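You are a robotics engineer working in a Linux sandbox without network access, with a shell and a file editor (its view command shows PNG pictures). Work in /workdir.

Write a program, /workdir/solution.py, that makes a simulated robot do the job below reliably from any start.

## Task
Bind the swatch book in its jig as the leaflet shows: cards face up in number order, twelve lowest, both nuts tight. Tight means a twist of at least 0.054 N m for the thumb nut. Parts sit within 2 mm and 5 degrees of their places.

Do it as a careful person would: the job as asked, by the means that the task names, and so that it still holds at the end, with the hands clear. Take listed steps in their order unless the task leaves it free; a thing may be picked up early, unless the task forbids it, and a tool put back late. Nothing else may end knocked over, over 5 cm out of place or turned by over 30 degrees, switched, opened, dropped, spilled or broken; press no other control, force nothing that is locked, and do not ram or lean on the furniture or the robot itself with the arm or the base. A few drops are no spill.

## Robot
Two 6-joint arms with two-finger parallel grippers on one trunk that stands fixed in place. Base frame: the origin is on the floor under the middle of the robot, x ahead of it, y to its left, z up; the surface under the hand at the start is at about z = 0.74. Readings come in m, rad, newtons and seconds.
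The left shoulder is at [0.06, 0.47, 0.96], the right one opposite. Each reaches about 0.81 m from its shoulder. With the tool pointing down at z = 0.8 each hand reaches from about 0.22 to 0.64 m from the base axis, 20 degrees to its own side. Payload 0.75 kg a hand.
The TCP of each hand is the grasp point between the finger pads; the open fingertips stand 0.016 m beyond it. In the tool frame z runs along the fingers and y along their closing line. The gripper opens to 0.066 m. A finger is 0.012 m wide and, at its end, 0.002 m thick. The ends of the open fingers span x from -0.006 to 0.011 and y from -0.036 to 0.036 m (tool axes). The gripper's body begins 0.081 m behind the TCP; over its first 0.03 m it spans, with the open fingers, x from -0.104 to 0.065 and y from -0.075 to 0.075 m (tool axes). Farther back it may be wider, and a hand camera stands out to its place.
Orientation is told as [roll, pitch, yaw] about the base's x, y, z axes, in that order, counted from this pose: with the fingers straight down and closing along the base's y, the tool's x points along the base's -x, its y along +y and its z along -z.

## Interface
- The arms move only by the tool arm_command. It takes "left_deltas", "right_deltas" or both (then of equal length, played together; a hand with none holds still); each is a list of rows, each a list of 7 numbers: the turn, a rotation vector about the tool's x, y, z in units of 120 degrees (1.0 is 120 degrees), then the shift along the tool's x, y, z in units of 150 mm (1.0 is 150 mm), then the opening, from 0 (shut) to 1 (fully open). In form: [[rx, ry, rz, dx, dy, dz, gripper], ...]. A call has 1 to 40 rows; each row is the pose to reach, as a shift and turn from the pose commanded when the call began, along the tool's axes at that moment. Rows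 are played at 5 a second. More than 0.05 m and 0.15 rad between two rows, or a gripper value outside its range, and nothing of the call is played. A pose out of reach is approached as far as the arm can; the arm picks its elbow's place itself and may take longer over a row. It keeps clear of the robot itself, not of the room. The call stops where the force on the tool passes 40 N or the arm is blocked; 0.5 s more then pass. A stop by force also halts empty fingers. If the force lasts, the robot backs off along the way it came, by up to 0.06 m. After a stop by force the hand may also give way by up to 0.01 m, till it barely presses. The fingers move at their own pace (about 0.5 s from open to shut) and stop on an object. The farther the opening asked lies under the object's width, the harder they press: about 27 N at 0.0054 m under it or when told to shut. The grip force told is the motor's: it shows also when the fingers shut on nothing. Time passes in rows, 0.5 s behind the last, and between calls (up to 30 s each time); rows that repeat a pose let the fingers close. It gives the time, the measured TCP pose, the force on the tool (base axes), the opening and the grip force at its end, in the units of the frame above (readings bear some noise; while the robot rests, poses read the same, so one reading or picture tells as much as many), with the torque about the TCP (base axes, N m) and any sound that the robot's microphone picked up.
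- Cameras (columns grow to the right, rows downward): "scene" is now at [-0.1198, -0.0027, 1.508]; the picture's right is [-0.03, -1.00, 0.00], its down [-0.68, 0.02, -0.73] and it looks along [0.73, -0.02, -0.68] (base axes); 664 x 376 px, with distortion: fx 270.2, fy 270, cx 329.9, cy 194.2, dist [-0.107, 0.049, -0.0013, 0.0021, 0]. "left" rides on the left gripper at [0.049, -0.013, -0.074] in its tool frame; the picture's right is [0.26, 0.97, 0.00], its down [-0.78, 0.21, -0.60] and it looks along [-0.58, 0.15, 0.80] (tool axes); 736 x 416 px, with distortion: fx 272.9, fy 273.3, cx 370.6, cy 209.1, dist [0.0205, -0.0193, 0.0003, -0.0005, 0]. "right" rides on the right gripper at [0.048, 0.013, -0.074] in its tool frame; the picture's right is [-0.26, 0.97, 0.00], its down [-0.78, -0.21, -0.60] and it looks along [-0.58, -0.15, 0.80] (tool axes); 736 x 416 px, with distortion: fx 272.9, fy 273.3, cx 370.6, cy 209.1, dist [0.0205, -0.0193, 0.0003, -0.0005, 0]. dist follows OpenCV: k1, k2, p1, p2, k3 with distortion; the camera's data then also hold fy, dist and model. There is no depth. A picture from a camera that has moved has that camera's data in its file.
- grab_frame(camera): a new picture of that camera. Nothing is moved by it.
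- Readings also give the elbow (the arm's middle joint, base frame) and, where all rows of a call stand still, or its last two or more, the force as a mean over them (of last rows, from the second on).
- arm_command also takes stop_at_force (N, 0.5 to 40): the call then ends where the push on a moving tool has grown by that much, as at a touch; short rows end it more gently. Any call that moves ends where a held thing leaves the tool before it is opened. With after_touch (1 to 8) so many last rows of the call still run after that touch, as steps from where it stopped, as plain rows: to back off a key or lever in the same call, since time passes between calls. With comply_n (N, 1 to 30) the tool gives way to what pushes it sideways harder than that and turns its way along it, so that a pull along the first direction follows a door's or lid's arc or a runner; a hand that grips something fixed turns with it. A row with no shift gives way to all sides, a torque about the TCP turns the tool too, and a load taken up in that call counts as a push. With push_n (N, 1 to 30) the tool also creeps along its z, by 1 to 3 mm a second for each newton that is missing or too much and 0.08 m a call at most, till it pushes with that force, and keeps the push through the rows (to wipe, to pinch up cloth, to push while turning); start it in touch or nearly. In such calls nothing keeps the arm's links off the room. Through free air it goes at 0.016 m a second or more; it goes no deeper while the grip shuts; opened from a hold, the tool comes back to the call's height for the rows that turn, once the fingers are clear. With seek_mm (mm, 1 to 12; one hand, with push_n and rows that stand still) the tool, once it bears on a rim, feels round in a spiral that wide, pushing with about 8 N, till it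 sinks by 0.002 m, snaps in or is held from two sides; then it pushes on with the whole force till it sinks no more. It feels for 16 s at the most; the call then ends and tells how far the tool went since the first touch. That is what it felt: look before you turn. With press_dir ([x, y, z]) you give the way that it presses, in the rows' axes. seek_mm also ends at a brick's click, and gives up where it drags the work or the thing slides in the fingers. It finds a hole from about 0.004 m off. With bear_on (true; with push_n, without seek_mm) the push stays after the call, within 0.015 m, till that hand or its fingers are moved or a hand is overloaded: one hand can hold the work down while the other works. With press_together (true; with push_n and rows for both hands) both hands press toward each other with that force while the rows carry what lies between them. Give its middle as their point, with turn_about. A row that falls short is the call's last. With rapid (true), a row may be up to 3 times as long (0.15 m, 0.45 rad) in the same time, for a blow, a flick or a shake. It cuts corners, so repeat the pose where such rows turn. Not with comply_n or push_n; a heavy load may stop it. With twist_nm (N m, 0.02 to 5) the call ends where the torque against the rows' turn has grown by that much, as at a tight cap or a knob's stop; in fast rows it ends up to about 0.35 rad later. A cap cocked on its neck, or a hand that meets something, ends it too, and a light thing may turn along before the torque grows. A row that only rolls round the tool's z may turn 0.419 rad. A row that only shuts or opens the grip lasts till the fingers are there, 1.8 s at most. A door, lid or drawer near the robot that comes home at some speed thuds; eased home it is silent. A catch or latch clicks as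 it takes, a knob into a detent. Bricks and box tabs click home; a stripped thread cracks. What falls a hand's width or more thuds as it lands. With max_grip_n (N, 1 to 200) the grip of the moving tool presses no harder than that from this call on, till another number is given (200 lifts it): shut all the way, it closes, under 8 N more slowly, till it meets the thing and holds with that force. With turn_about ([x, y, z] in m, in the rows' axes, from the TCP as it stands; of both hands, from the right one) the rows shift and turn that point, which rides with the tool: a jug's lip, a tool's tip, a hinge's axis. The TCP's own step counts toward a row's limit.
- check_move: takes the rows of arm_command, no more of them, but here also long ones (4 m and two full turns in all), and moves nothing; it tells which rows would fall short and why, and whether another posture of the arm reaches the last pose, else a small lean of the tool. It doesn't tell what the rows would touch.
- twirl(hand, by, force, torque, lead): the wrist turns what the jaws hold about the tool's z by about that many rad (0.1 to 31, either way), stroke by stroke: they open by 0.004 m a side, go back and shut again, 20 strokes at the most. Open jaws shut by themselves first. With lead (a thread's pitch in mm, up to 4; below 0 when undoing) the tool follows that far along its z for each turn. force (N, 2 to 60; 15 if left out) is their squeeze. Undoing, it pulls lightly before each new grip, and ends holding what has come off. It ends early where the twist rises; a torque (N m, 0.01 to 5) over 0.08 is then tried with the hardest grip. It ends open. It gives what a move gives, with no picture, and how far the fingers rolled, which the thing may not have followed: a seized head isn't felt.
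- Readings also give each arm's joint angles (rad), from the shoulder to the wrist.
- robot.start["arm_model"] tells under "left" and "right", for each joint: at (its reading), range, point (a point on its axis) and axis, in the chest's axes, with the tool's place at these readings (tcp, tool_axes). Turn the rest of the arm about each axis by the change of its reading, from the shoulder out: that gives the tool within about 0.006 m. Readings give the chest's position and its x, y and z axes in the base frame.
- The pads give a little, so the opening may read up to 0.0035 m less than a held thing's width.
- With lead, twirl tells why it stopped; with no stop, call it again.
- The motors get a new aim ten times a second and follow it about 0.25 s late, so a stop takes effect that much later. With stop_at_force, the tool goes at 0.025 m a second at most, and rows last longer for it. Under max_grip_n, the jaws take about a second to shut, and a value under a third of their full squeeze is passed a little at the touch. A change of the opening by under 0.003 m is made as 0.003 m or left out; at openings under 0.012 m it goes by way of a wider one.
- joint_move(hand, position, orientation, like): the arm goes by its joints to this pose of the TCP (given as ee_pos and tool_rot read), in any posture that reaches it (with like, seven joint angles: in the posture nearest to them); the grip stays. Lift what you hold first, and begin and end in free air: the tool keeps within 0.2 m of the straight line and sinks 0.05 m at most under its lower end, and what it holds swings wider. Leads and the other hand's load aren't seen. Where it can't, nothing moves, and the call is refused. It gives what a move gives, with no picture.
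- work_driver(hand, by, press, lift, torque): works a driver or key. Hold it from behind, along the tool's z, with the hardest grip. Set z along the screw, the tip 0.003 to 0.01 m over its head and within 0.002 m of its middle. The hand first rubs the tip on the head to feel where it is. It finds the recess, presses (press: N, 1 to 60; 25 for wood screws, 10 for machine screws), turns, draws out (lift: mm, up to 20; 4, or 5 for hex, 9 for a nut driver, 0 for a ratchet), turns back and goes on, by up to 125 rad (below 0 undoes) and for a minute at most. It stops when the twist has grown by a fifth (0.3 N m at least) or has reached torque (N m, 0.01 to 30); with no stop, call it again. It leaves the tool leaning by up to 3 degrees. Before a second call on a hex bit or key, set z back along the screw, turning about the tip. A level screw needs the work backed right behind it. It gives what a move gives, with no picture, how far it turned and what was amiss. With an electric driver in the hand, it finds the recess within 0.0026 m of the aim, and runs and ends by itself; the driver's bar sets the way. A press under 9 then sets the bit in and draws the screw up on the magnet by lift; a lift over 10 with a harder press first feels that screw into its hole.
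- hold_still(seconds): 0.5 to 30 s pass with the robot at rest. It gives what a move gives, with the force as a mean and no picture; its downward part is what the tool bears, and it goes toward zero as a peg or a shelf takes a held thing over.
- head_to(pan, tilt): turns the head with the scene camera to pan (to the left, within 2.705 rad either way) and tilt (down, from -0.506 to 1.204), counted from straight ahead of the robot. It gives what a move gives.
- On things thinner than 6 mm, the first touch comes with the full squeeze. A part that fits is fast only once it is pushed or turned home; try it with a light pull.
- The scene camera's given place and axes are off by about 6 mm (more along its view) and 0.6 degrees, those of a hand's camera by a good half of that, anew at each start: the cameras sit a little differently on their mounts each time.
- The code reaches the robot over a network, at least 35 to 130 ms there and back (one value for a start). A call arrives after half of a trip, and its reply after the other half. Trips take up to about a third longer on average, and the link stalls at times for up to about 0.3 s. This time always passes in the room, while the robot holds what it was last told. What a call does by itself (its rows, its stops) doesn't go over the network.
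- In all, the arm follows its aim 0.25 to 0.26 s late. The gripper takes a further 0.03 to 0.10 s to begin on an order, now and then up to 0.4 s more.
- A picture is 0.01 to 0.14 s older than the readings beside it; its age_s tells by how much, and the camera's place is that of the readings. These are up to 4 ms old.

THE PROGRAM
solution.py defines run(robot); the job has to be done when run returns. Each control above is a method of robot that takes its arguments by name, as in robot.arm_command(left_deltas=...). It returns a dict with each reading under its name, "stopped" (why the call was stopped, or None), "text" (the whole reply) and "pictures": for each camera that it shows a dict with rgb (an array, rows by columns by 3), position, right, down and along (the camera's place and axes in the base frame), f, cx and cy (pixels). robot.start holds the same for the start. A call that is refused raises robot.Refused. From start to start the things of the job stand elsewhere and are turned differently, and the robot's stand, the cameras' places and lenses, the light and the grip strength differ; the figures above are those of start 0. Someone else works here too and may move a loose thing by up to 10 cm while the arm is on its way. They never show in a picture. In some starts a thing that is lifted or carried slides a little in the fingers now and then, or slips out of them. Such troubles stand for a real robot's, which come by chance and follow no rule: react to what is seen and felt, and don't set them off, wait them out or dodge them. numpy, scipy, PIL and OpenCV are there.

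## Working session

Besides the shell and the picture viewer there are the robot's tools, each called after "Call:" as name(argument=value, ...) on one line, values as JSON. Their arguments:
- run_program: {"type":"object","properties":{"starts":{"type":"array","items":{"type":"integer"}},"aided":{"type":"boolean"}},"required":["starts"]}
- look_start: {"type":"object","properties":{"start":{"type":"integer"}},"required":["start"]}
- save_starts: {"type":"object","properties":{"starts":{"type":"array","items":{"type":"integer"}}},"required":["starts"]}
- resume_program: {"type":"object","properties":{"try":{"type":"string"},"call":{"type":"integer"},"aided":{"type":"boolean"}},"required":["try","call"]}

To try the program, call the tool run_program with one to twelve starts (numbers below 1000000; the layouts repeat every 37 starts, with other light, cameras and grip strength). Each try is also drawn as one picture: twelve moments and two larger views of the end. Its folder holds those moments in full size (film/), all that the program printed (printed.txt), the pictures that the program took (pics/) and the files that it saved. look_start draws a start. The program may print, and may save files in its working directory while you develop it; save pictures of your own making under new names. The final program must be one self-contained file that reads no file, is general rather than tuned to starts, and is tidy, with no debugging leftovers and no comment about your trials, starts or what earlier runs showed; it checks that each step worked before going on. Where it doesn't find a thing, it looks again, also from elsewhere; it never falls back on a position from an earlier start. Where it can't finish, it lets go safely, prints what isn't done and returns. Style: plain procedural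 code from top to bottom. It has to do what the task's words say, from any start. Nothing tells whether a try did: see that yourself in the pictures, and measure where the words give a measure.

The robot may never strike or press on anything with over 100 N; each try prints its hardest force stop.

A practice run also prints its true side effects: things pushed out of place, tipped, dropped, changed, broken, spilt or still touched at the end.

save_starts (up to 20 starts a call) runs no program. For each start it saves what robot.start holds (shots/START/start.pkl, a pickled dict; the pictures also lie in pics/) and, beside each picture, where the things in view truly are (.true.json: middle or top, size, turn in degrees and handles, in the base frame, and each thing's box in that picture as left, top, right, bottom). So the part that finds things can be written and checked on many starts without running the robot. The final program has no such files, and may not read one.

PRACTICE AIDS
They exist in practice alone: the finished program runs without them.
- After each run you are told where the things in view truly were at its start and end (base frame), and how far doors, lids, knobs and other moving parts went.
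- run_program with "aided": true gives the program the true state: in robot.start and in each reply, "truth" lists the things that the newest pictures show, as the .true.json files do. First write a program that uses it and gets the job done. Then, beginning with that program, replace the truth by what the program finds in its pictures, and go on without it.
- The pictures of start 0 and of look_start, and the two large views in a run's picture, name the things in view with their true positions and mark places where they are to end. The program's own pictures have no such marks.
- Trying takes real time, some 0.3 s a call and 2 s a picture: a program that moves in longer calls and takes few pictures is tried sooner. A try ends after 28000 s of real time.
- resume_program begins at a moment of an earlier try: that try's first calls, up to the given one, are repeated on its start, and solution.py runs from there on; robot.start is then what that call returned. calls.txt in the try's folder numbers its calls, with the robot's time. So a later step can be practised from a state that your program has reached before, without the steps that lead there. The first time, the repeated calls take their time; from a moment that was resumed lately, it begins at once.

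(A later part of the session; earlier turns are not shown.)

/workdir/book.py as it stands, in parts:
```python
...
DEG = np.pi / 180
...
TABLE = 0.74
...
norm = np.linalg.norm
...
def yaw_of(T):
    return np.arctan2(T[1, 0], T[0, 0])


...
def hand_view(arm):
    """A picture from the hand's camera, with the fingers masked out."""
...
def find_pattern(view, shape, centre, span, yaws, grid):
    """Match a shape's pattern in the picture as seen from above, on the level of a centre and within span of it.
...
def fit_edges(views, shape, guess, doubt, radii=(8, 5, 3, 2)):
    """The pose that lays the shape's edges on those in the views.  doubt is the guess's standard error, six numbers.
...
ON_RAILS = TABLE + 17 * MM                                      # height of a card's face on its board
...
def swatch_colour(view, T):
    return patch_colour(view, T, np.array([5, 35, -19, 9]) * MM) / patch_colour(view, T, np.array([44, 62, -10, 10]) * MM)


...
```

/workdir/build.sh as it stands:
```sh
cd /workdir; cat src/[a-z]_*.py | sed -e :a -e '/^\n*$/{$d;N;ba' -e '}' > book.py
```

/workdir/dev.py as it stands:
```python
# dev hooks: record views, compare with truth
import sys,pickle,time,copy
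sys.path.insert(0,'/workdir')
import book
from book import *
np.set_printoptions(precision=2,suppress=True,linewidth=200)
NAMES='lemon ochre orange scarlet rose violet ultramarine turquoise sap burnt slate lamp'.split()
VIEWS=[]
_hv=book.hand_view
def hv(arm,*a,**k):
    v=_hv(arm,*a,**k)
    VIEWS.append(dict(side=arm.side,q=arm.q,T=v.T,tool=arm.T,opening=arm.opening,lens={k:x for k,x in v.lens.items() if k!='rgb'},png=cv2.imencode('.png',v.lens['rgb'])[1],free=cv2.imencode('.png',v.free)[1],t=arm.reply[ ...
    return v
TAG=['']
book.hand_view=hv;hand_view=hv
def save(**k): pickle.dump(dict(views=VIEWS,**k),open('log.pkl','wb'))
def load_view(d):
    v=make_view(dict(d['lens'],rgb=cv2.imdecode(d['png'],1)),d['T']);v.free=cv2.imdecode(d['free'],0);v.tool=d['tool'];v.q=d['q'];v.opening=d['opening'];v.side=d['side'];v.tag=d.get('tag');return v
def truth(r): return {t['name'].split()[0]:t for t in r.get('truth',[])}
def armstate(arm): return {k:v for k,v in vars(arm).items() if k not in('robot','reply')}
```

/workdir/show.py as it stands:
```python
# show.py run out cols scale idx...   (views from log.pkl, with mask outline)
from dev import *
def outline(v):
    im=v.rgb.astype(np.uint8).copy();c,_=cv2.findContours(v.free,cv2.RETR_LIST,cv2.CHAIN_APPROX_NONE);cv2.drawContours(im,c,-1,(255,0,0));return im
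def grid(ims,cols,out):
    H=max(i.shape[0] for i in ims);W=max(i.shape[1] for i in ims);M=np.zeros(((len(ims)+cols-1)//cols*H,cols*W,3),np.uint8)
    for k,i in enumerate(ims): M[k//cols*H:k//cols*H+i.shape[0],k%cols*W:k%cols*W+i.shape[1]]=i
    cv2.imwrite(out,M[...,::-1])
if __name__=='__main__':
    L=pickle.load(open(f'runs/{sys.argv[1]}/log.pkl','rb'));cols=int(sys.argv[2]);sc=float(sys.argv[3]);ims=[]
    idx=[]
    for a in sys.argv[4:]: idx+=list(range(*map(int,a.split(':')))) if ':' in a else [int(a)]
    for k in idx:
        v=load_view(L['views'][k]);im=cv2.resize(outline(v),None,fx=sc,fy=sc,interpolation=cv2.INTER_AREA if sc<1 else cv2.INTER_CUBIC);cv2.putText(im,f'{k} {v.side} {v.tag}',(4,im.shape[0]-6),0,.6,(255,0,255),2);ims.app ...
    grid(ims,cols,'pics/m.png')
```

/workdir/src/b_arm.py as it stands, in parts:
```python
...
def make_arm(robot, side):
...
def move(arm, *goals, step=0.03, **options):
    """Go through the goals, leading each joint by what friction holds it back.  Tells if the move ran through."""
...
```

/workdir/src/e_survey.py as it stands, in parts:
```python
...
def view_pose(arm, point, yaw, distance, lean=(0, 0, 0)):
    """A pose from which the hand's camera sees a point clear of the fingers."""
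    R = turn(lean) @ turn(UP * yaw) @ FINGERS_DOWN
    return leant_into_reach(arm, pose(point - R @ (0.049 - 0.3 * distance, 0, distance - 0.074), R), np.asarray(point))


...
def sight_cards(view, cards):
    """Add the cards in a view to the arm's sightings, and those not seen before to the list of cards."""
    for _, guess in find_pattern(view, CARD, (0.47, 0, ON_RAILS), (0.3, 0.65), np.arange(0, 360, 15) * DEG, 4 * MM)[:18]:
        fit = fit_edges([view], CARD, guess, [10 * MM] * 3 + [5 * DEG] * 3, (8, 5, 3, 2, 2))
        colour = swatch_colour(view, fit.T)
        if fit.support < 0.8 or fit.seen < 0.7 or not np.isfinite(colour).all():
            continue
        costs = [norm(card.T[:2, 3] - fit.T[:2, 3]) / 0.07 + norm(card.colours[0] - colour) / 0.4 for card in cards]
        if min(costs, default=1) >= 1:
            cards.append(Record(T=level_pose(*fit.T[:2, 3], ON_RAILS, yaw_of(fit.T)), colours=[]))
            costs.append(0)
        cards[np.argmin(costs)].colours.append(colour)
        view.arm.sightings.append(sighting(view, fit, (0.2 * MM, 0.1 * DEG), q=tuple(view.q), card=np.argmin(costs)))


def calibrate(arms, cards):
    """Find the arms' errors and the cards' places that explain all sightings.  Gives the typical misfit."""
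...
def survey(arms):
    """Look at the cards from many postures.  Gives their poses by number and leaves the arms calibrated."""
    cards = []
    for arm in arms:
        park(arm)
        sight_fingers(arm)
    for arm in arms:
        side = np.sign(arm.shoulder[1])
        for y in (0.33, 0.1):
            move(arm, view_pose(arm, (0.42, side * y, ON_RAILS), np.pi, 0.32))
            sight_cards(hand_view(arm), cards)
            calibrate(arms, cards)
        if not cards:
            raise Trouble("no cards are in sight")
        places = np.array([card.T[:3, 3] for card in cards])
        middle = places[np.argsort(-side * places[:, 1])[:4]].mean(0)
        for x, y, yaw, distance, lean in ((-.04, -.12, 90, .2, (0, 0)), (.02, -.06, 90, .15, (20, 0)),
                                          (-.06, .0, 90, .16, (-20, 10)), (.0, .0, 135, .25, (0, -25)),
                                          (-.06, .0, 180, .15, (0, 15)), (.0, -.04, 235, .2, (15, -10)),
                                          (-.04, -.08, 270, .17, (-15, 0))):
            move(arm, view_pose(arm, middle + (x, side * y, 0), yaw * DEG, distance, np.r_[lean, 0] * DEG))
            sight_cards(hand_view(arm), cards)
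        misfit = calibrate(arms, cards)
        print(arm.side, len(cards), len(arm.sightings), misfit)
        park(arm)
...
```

View /workdir/pics/m.png

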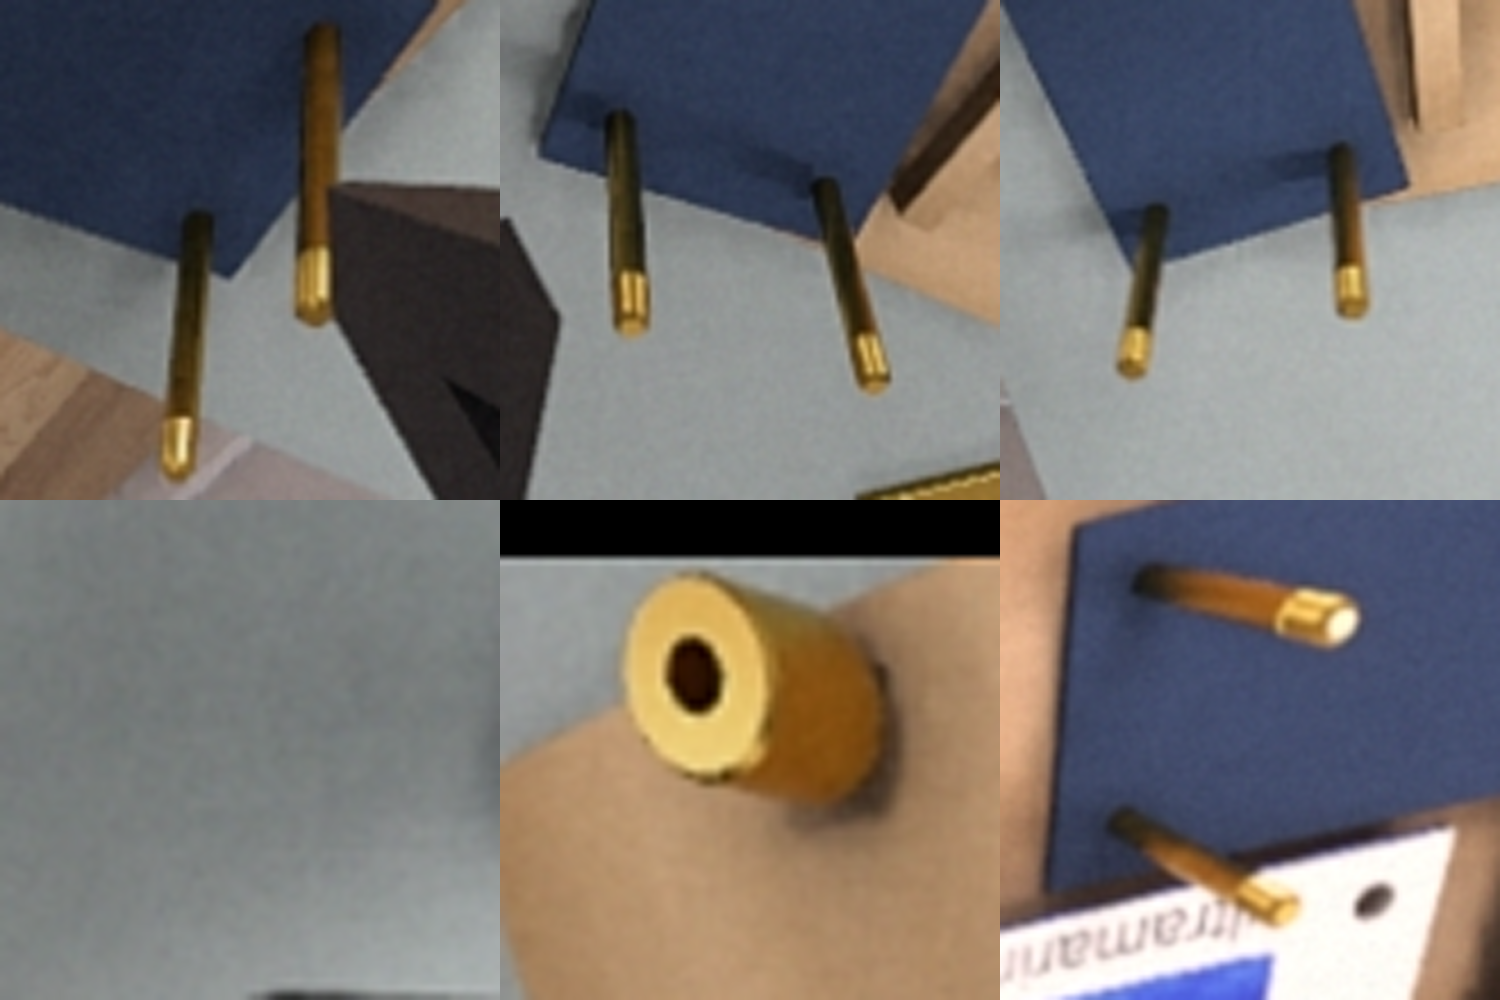

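```bash
cd /workdir; python - <<'E'
s=open('src/e_survey.py').read()
s=s.replace("fit.seen < 0.7","fit.seen < 0.6").replace("/ 0.07 + norm(card.colours[0] - colour) / 0.4","/ 0.1 + norm(card.colours[0] - colour) / 0.5")
s=s.replace("""        for y in (0.33, 0.1):
            move(arm, view_pose(arm, (0.42, side * y, ON_RAILS), np.pi, 0.32))
            sight_cards(hand_view(arm), cards)
            calibrate(arms, cards)
""","""        for x, y in ((0.38, 0.3), (0.28, 0.2), (0.46, 0.15)):
            move(arm, view_pose(arm, (x, side * y, ON_RAILS), np.pi, 0.32))
            sight_cards(hand_view(arm), cards)
            calibrate(arms, cards)
""").replace("distance, lean in ((-.04, -.12, 90, .2, (0, 0)), (.02, -.06, 90, .15, (20, 0)),","distance, lean in ((-.04, -.12, 90, .22, (0, 0)), (.02, -.06, 90, .17, (20, 0)),")
s=s.replace("0.049 - 0.3 * distance","0.049 - 0.36 * distance")
open('src/e_survey.py','w').write(s)
E
sh build.sh
cat > solution.py <<'E'
import sys
sys.path.insert(0,'/workdir')
from dev import *
def run(robot):
    t0=time.time();tr=truth(robot.start)
    gf=robot.grab_frame
    def grab(**k):
        r=gf(**k)
        for t in r.get('truth',[]): tr[t['name'] if 'nut' in t['name'] else t['name'].split()[0]]=t
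        return r
    robot.grab_frame=grab
    arms=[make_arm(robot,s) for s in('left','right')];cards=None
    try:
        cards=survey(arms)
        E=np.array([(T[:2,3]-tr[NAMES[n-1]]['centre'][:2])*1e3 for n,T in sorted(cards.items())]);print(len(E),E.mean(0),np.abs(E-E.mean(0)).max(0))
        jig=np.array(tr['binding']['centre'])
        arm=arms[1];TAG[0]='sweep'
        for x,y in((-.17,0),(-.17,-.2),(-.17,-.4),(0,-.4),(0,-.2),(0,0),(.15,-.1),(.15,-.35)):
            move(arm,view_pose(arm,(jig[0]+x,jig[1]+y,TABLE),np.pi,.25));hand_view(arm)
        for name in['back','spine']+[n for n in tr if 'nut' in n]:
            TAG[0]=name;p=np.array(tr[name]['centre'])
            for yaw,d,lean in((180,.19,(0,0)),(130,.17,(-15,0))):
                move(arm,view_pose(arm,p,yaw*DEG,d-.03*(name!='back'),np.r_[lean,0]*DEG));hand_view(arm)
        print([(n,t['size']) for n,t in tr.items() if 'nut' in n],time.time()-t0)
    finally:
        save(cards=cards,arms=[armstate(a) for a in arms],truth=tr)
E
```

```text
(no output)
```

Call:
run_program(starts=[17,19,24,25,29,36], aided=true)

```text
start 17: the program ran to its end; ended at 116 s after 70 calls; force stops 0; side effects: none; picture: runs/009_start17/film.png
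truly, at the start (base frame, m): binding jig middle [0.385, 0.01, 0.757], turned -90.0 degrees; back cover middle [0.536, -0.329, 0.776], turned -80.0 degrees; lemon yellow swatch card middle [0.406, 0.227, 0.755], turned -85.0 degrees; ochre swatch card middle [0.33, -0.189, 0.755], turned -92.0 degrees; orange swatch card middle [0.23, 0.362, 0.755], turned -85.0 degrees; scarlet swatch card middle [0.488, 0.234, 0.755], turned -85.0 degrees; rose swatch card middle [0.408, -0.341, 0.755], turned -92.0 degrees; violet swatch card middle [0.312, 0.369, 0.755], turned -85.0 degrees; ultramarine swatch card middle [0.326, -0.339, 0.755], turned -92.0 degrees; turquoise swatch card middle [0.393, 0.376, 0.755], turned -85.0 degrees; sap green swatch card middle [0.243, 0.212, 0.755], turned -85.0 degrees; burnt sienna swatch card middle [0.412, -0.191, 0.755], turned -92.0 degrees; slate grey swatch card middle [0.475, 0.383, 0.755], turned -85.0 degrees; lamp black swatch card middle [0.325, 0.22, 0.755], turned -85.0 degrees; front cover middle [0.494, -0.194, 0.755], turned -92.0 degrees; spine bar middle [0.492, -0.059, 0.742], turned 98.0 degrees
truly, at the end (base frame, m): binding jig middle [0.385, 0.01, 0.757], turned -90.0 degrees; back cover middle [0.536, -0.329, 0.776], turned -80.0 degrees; lemon yellow swatch card middle [0.406, 0.227, 0.755], turned -85.0 degrees; ochre swatch card middle [0.33, -0.189, 0.755], turned -92.0 degrees; orange swatch card middle [0.23, 0.362, 0.755], turned -85.0 degrees; scarlet swatch card middle [0.488, 0.234, 0.755], turned -85.0 degrees; rose swatch card middle [0.408, -0.341, 0.755], turned -92.0 degrees; violet swatch card middle [0.312, 0.369, 0.755], turned -85.0 degrees; ultramarine swatch card middle [0.326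, -0.339, 0.755], turned -92.0 degrees; turquoise swatch card middle [0.393, 0.376, 0.755], turned -85.0 degrees; sap green swatch card middle [0.243, 0.212, 0.755], turned -85.0 degrees; burnt sienna swatch card middle [0.412, -0.191, 0.755], turned -92.0 degrees; slate grey swatch card middle [0.475, 0.383, 0.755], turned -85.0 degrees; lamp black swatch card middle [0.325, 0.22, 0.755], turned -85.0 degrees; front cover middle [0.494, -0.194, 0.755], turned -92.0 degrees; spine bar middle [0.492, -0.059, 0.742], turned 98.0 degrees
left 13 51 0.783470960777074
right 13 27 0.7753253466818237
12 [ 2.39 -0.54] [1.03 0.93]
[] 97.49406170845032

start 19: the program ran to its end; ended at 112 s after 70 calls; force stops 0; side effects: none; picture: runs/009_start19/film.png
truly, at the start (base frame, m): binding jig middle [0.385, -0.09, 0.757], turned -90.0 degrees; back cover middle [0.521, -0.433, 0.777], turned 16.0 degrees; lemon yellow swatch card middle [0.398, 0.097, 0.755], turned -91.0 degrees; ochre swatch card middle [0.327, -0.303, 0.755], turned -90.0 degrees; orange swatch card middle [0.236, 0.249, 0.755], turned -91.0 degrees; scarlet swatch card middle [0.48, 0.096, 0.755], turned -91.0 degrees; rose swatch card middle [0.41, -0.453, 0.755], turned -90.0 degrees; violet swatch card middle [0.318, 0.248, 0.755], turned -91.0 degrees; ultramarine swatch card middle [0.328, -0.453, 0.755], turned -90.0 degrees; turquoise swatch card middle [0.4, 0.247, 0.755], turned -91.0 degrees; sap green swatch card middle [0.234, 0.099, 0.755], turned -91.0 degrees; burnt sienna swatch card middle [0.409, -0.303, 0.755], turned -89.0 degrees; slate grey swatch card middle [0.482, 0.246, 0.755], turned -91.0 degrees; lamp black swatch card middle [0.316, 0.098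, 0.755], turned -91.0 degrees; front cover middle [0.491, -0.302, 0.755], turned -90.0 degrees; spine bar middle [0.41, -0.249, 0.759], turned 33.0 degrees
truly, at the end (base frame, m): binding jig middle [0.385, -0.09, 0.757], turned -90.0 degrees; back cover middle [0.521, -0.433, 0.777], turned 16.0 degrees; lemon yellow swatch card middle [0.398, 0.097, 0.755], turned -91.0 degrees; ochre swatch card middle [0.327, -0.303, 0.755], turned -90.0 degrees; orange swatch card middle [0.236, 0.249, 0.755], turned -91.0 degrees; scarlet swatch card middle [0.48, 0.096, 0.755], turned -91.0 degrees; rose swatch card middle [0.41, -0.453, 0.755], turned -90.0 degrees; violet swatch card middle [0.318, 0.248, 0.755], turned -91.0 degrees; ultramarine swatch card middle [0.328, -0.453, 0.755], turned -90.0 degrees; turquoise swatch card middle [0.4, 0.247, 0.755], turned -91.0 degrees; sap green swatch card middle [0.234, 0.099, 0.755], turned -91.0 degrees; burnt sienna swatch card middle [0.409, -0.303, 0.755], turned -89.0 degrees; slate grey swatch card middle [0.482, 0.246, 0.755], turned -91.0 degrees; lamp black swatch card middle [0.316, 0.098, 0.755], turned -91.0 degrees; front cover middle [0.491, -0.302, 0.755], turned -90.0 degrees; spine bar middle [0.41, -0.249, 0.759], turned 33.0 degrees
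left 13 48 0.8710780807244843
right 13 30 0.8226130744043537
12 [-2.54 -0.19] [0.75 0.81]
[] 94.3029682636261

start 24: the program ran to its end; ended at 108 s after 70 calls; force stops 0; side effects: none; picture: runs/009_start24/film.png
truly, at the start (base frame, m): binding jig middle [0.435, 0.01, 0.757], turned -90.0 degrees; back cover middle [0.575, -0.342, 0.777], turned 38.0 degrees; lemon yellow swatch card middle [0.456, 0.199, 0.755], turned -91.0 degrees; ochre swatch card middle [0.383, -0.183, 0.755], turned -92.0 degrees; orange swatch card middle [0.294, 0.351, 0.755], turned -91.0 degrees; scarlet swatch card middle [0.538, 0.198, 0.755], turned -91.0 degrees; rose swatch card middle [0.458, -0.336, 0.755], turned -92.0 degrees; violet swatch card middle [0.376, 0.35, 0.755], turned -91.0 degrees; ultramarine swatch card middle [0.377, -0.332, 0.755], turned -92.0 degrees; turquoise swatch card middle [0.458, 0.349, 0.755], turned -91.0 degrees; sap green swatch card middle [0.292, 0.201, 0.755], turned -91.0 degrees; burnt sienna swatch card middle [0.465, -0.186, 0.755], turned -92.0 degrees; slate grey swatch card middle [0.54, 0.348, 0.755], turned -91.0 degrees; lamp black swatch card middle [0.374, 0.2, 0.755], turned -91.0 degrees; front cover middle [0.547, -0.189, 0.755], turned -92.0 degrees; spine bar middle [0.572, -0.093, 0.745], turned 167.0 degrees
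truly, at the end (base frame, m): binding jig middle [0.435, 0.01, 0.757], turned -90.0 degrees; back cover middle [0.575, -0.342, 0.777], turned 38.0 degrees; lemon yellow swatch card middle [0.456, 0.199, 0.755], turned -91.0 degrees; ochre swatch card middle [0.383, -0.183, 0.755], turned -92.0 degrees; orange swatch card middle [0.294, 0.351, 0.755], turned -91.0 degrees; scarlet swatch card middle [0.538, 0.198, 0.755], turned -91.0 degrees; rose swatch card middle [0.458, -0.336, 0.755], turned -92.0 degrees; violet swatch card middle [0.376, 0.35, 0.755], turned -91.0 degrees; ultramarine swatch card middle [0.377, -0.332, 0.755], turned -92.0 degrees; turquoise swatch card middle [0.458, 0.349, 0.755], turned -91.0 degrees; sap green swatch card middle [0.292, 0.201, 0.755], turned -91.0 degrees; burnt sienna swatch card middle [0.465, -0.186, 0.755], turned -92.0 degrees; slate grey swatch card middle [0.54, 0.348, 0.755], turned -91.0 degrees; lamp black swatch card middle [0.374, 0.2, 0.755], turned -91.0 degrees; front cover middle [0.547, -0.189, 0.755], turned -92.0 degrees; spine bar middle [0.572, -0.093, 0.745], turned 167.0 degrees
left 12 50 0.7354828766373018
right 12 29 0.7329299185435295
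12 [-8.13  0.12] [1.83 0.6 ]
[] 89.92986989021301

start 25: the program ran to its end; ended at 111 s after 70 calls; force stops 0; side effects: none; picture: runs/009_start25/film.png
truly, at the start (base frame, m): binding jig middle [0.535, 0.01, 0.757], turned -90.0 degrees; back cover middle [0.677, -0.339, 0.781], turned -110.0 degrees; lemon yellow swatch card middle [0.549, 0.201, 0.755], turned -94.0 degrees; ochre swatch card middle [0.495, -0.19, 0.755], turned -89.0 degrees; orange swatch card middle [0.395, 0.362, 0.755], turned -94.0 degrees; scarlet swatch card middle [0.631, 0.195, 0.755], turned -94.0 degrees; rose swatch card middle [0.579, -0.339, 0.755], turned -89.0 degrees; violet swatch card middle [0.477, 0.356, 0.755], turned -94.0 degrees; ultramarine swatch card middle [0.497, -0.34, 0.755], turned -89.0 degrees; turquoise swatch card middle [0.559, 0.351, 0.755], turned -94.0 degrees; sap green swatch card middle [0.385, 0.212, 0.755], turned -94.0 degrees; burnt sienna swatch card middle [0.577, -0.189, 0.755], turned -89.0 degrees; slate grey swatch card middle [0.641, 0.345, 0.755], turned -94.0 degrees; lamp black swatch card middle [0.467, 0.207, 0.755], turned -94.0 degrees; front cover middle [0.659, -0.188, 0.755], turned -89.0 degrees; spine bar middle [0.499, -0.191, 0.759], turned -154.0 degrees
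truly, at the end (base frame, m): binding jig middle [0.535, 0.01, 0.757], turned -90.0 degrees; back cover middle [0.677, -0.339, 0.781], turned -110.0 degrees; lemon yellow swatch card middle [0.549, 0.201, 0.755], turned -94.0 degrees; ochre swatch card middle [0.495, -0.19, 0.755], turned -89.0 degrees; orange swatch card middle [0.395, 0.362, 0.755], turned -94.0 degrees; scarlet swatch card middle [0.631, 0.195, 0.755], turned -94.0 degrees; rose swatch card middle [0.579, -0.339, 0.755], turned -89.0 degrees; violet swatch card middle [0.477, 0.356, 0.755], turned -94.0 degrees; ultramarine swatch card middle [0.497, -0.34, 0.755], turned -89.0 degrees; turquoise swatch card middle [0.559, 0.351, 0.755], turned -94.0 degrees; sap green swatch card middle [0.385, 0.212, 0.755], turned -94.0 degrees; burnt sienna swatch card middle [0.577, -0.189, 0.755], turned -89.0 degrees; slate grey swatch card middle [0.641, 0.345, 0.755], turned -94.0 degrees; lamp black swatch card middle [0.467, 0.207, 0.755], turned -94.0 degrees; front cover middle [0.659, -0.188, 0.755], turned -89.0 degrees; spine bar middle [0.499, -0.191, 0.759], turned -154.0 degrees
left 12 52 0.6756979506167226
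right 12 25 0.6871645237940209
12 [-5.89 -0.07] [1.35 0.65]
[] 94.86482906341553

start 29: the program ran to its end; ended at 111 s after 70 calls; force stops 0; side effects: none; picture: runs/009_start29/film.png
truly, at the start (base frame, m): binding jig middle [0.535, -0.04, 0.757], turned -90.0 degrees; back cover middle [0.69, -0.458, 0.772], turned -144.0 degrees; lemon yellow swatch card middle [0.545, 0.161, 0.755], turned -93.0 degrees; ochre swatch card middle [0.479, -0.24, 0.755], turned -90.0 degrees; orange swatch card middle [0.388, 0.319, 0.755], turned -93.0 degrees; scarlet swatch card middle [0.627, 0.157, 0.755], turned -93.0 degrees; rose swatch card middle [0.561, -0.39, 0.755], turned -90.0 degrees; violet swatch card middle [0.47, 0.315, 0.755], turned -93.0 degrees; ultramarine swatch card middle [0.479, -0.39, 0.755], turned -90.0 degrees; turquoise swatch card middle [0.552, 0.311, 0.755], turned -93.0 degrees; sap green swatch card middle [0.381, 0.17, 0.755], turned -93.0 degrees; burnt sienna swatch card middle [0.561, -0.24, 0.755], turned -90.0 degrees; slate grey swatch card middle [0.634, 0.307, 0.755], turned -93.0 degrees; lamp black swatch card middle [0.463, 0.165, 0.755], turned -93.0 degrees; front cover middle [0.643, -0.24, 0.755], turned -90.0 degrees; spine bar middle [0.391, -0.196, 0.748], turned -80.0 degrees
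truly, at the end (base frame, m): binding jig middle [0.535, -0.04, 0.757], turned -90.0 degrees; back cover middle [0.69, -0.458, 0.772], turned -144.0 degrees; lemon yellow swatch card middle [0.545, 0.161, 0.755], turned -93.0 degrees; ochre swatch card middle [0.479, -0.24, 0.755], turned -90.0 degrees; orange swatch card middle [0.388, 0.319, 0.755], turned -93.0 degrees; scarlet swatch card middle [0.627, 0.157, 0.755], turned -93.0 degrees; rose swatch card middle [0.561, -0.39, 0.755], turned -90.0 degrees; violet swatch card middle [0.47, 0.315, 0.755], turned -93.0 degrees; ultramarine swatch card middle [0.479, -0.39, 0.755], turned -90.0 degrees; turquoise swatch card middle [0.552, 0.311, 0.755], turned -93.0 degrees; sap green swatch card middle [0.381, 0.17, 0.755], turned -93.0 degrees; burnt sienna swatch card middle [0.561, -0.24, 0.755], turned -90.0 degrees; slate grey swatch card middle [0.634, 0.307, 0.755], turned -93.0 degrees; lamp black swatch card middle [0.463, 0.165, 0.755], turned -93.0 degrees; front cover middle [0.643, -0.24, 0.755], turned -90.0 degrees; spine bar middle [0.391, -0.196, 0.748], turned -80.0 degrees
left 12 52 0.6485657511321304
right 12 29 0.6876565997840429
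12 [ 3.48 -5.17] [2.39 0.68]
[] 91.46553921699524

start 36: the program ran to its end; ended at 108 s after 70 calls; force stops 0; side effects: none; picture: runs/009_start36/film.png
truly, at the start (base frame, m): binding jig middle [0.485, 0.06, 0.757], turned -90.0 degrees; back cover middle [0.67, -0.249, 0.774], turned 14.0 degrees; lemon yellow swatch card middle [0.528, 0.288, 0.755], turned -91.0 degrees; ochre swatch card middle [0.429, -0.14, 0.755], turned -90.0 degrees; orange swatch card middle [0.366, 0.44, 0.755], turned -91.0 degrees; scarlet swatch card middle [0.61, 0.287, 0.755], turned -91.0 degrees; rose swatch card middle [0.511, -0.29, 0.755], turned -90.0 degrees; violet swatch card middle [0.448, 0.439, 0.755], turned -91.0 degrees; ultramarine swatch card middle [0.429, -0.29, 0.755], turned -90.0 degrees; turquoise swatch card middle [0.53, 0.438, 0.755], turned -91.0 degrees; sap green swatch card middle [0.364, 0.29, 0.755], turned -91.0 degrees; burnt sienna swatch card middle [0.511, -0.14, 0.755], turned -90.0 degrees; slate grey swatch card middle [0.612, 0.437, 0.755], turned -91.0 degrees; lamp black swatch card middle [0.446, 0.289, 0.755], turned -91.0 degrees; front cover middle [0.593, -0.14, 0.755], turned -90.0 degrees; spine bar middle [0.618, -0.057, 0.745], turned 84.0 degrees
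truly, at the end (base frame, m): binding jig middle [0.485, 0.06, 0.757], turned -90.0 degrees; back cover middle [0.67, -0.249, 0.774], turned 14.0 degrees; lemon yellow swatch card middle [0.528, 0.288, 0.755], turned -91.0 degrees; ochre swatch card middle [0.429, -0.14, 0.755], turned -90.0 degrees; orange swatch card middle [0.366, 0.44, 0.755], turned -91.0 degrees; scarlet swatch card middle [0.61, 0.287, 0.755], turned -91.0 degrees; rose swatch card middle [0.511, -0.29, 0.755], turned -90.0 degrees; violet swatch card middle [0.448, 0.439, 0.755], turned -91.0 degrees; ultramarine swatch card middle [0.429, -0.29, 0.755], turned -90.0 degrees; turquoise swatch card middle [0.53, 0.438, 0.755], turned -91.0 degrees; sap green swatch card middle [0.364, 0.29, 0.755], turned -91.0 degrees; burnt sienna swatch card middle [0.511, -0.14, 0.755], turned -90.0 degrees; slate grey swatch card middle [0.612, 0.437, 0.755], turned -91.0 degrees; lamp black swatch card middle [0.446, 0.289, 0.755], turned -91.0 degrees; front cover middle [0.593, -0.14, 0.755], turned -90.0 degrees; spine bar middle [0.618, -0.057, 0.745], turned 84.0 degrees
left 12 56 0.8260025697045659
right 12 27 0.7642359403924465
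12 [ 3.16 -5.58] [4.74 1.48]
[] 91.88542079925537
```

```bash
cd /workdir
python - <<'E'
from show import *
for s in(17,19):
  L=pickle.load(open(f'runs/009_start{s}/log.pkl','rb'));C=np.array([T[:2,3] for T in L['cards'].values()])
  for k in range(2,22):
    v=load_view(L['views'][k])
    for _, guess in find_pattern(v, CARD, (0.47, 0, ON_RAILS), (0.3, 0.65), np.arange(0, 360, 15) * DEG, 4 * MM)[:18]:
        f = fit_edges([v], CARD, guess, [10 * MM] * 3 + [5 * DEG] * 3, (8, 5, 3, 2, 2))
        if f.support>.8 and f.seen>.6:
            d=norm(C-f.T[:2,3],axis=1);c=swatch_colour(v,f.T)
            if d.min()>.02 or yaw_of(f.T)<0 or not norm(c-SWATCH_COLOURS[list(L['cards'])[d.argmin()]-1])<.25: print(s,k,list(L['cards'])[d.argmin()],d.min().round(3),f.T[:3,3],round(yaw_of(f.T)/DEG),round(f.seen,2),round(f.support,2),c)
ims=[]
for s in(17,19,24,25,29,36):
  L=pickle.load(open(f'runs/009_start{s}/log.pkl','rb'))
  for k in(30,31,32): ims.append(load_view(L['views'][k]).rgb[:290,110:620].astype('u1'))
grid(ims,3,'pics/m.png')
E
```

```text
17 2 8 0.021 [0.38 0.37 0.75] 98 1.0 1.0 [0.28 0.86 0.88]
17 2 6 0.021 [0.29 0.36 0.75] 98 1.0 0.99 [0.59 0.33 0.77]
17 2 11 0.021 [0.46 0.38 0.75] 98 0.85 1.0 [0.74 0.77 0.81]
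17 3 2 0.021 [ 0.35 -0.17  0.75] 90 0.73 1.0 [0.89 0.71 0.26]
17 5 10 0.02 [ 0.43 -0.18  0.76] 90 1.0 0.99 [0.6  0.34 0.24]
17 5 7 0.022 [ 0.35 -0.33  0.76] 90 1.0 0.91 [0.27 0.35 0.78]
17 5 5 0.023 [ 0.43 -0.33  0.76] 90 0.93 0.88 [1.   0.67 0.78]
17 7 10 0.041 [ 0.43 -0.15  0.75] 92 1.0 0.83 [0.75 0.6  0.57]
17 20 2 0.001 [ 0.33 -0.19  0.76] 88 0.63 1.0 [nan nan nan]
17 21 10 0.001 [ 0.41 -0.19  0.76] 88 0.72 0.99 [nan nan nan]
19 5 10 0.003 [ 0.41 -0.3   0.76] 91 1.0 0.93 [1.25 0.93 1.21]
19 6 11 0.001 [0.48 0.25 0.76] 89 0.65 1.0 [nan nan nan]
19 7 7 0.032 [ 0.33 -0.42  0.75] 91 1.0 0.9 [0.3  0.38 0.73]
19 7 10 0.028 [ 0.41 -0.27  0.76] 90 1.0 0.86 [0.75 0.68 0.6 ]
19 7 5 0.035 [ 0.41 -0.42  0.76] 91 1.0 0.86 [0.91 0.7  0.79]
19 12 2 0.008 [ 0.33 -0.3   0.76] 88 1.0 1.0 [1.   0.91 0.47]
19 12 10 0.009 [ 0.41 -0.31  0.76] 88 1.0 0.95 [0.77 0.5  0.83]
19 13 10 0.004 [ 0.4  -0.3   0.76] 91 0.97 0.95 [0.94 0.68 1.06]
19 14 10 0.001 [ 0.41 -0.3   0.76] 91 1.0 0.97 [0.93 0.67 1.09]
19 15 10 0.001 [ 0.41 -0.3   0.76] 91 0.68 0.96 [0.86 0.66 0.96]
19 16 10 0.001 [ 0.41 -0.3   0.76] 91 0.72 0.97 [0.82 0.51 0.47]
19 16 2 0.001 [ 0.32 -0.3   0.76] 90 0.89 1.0 [1.   0.96 0.49]
19 18 10 0.01 [ 0.41 -0.29  0.75] 90 0.65 0.83 [nan nan nan]
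19 18 5 0.002 [ 0.41 -0.45  0.76] 90 1.0 1.0 [1.   0.81 1.  ]
19 20 2 0.001 [ 0.32 -0.3   0.76] 90 0.7 0.96 [nan nan nan]
19 20 10 0.001 [ 0.41 -0.3   0.76] 91 1.0 0.91 [0.91 0.66 1.07]
19 20 5 0.0 [ 0.41 -0.45  0.76] 90 0.88 0.95 [1.   0.82 1.  ]
19 21 10 0.001 [ 0.41 -0.3   0.76] 91 0.75 0.95 [0.74 0.51 0.82]
```

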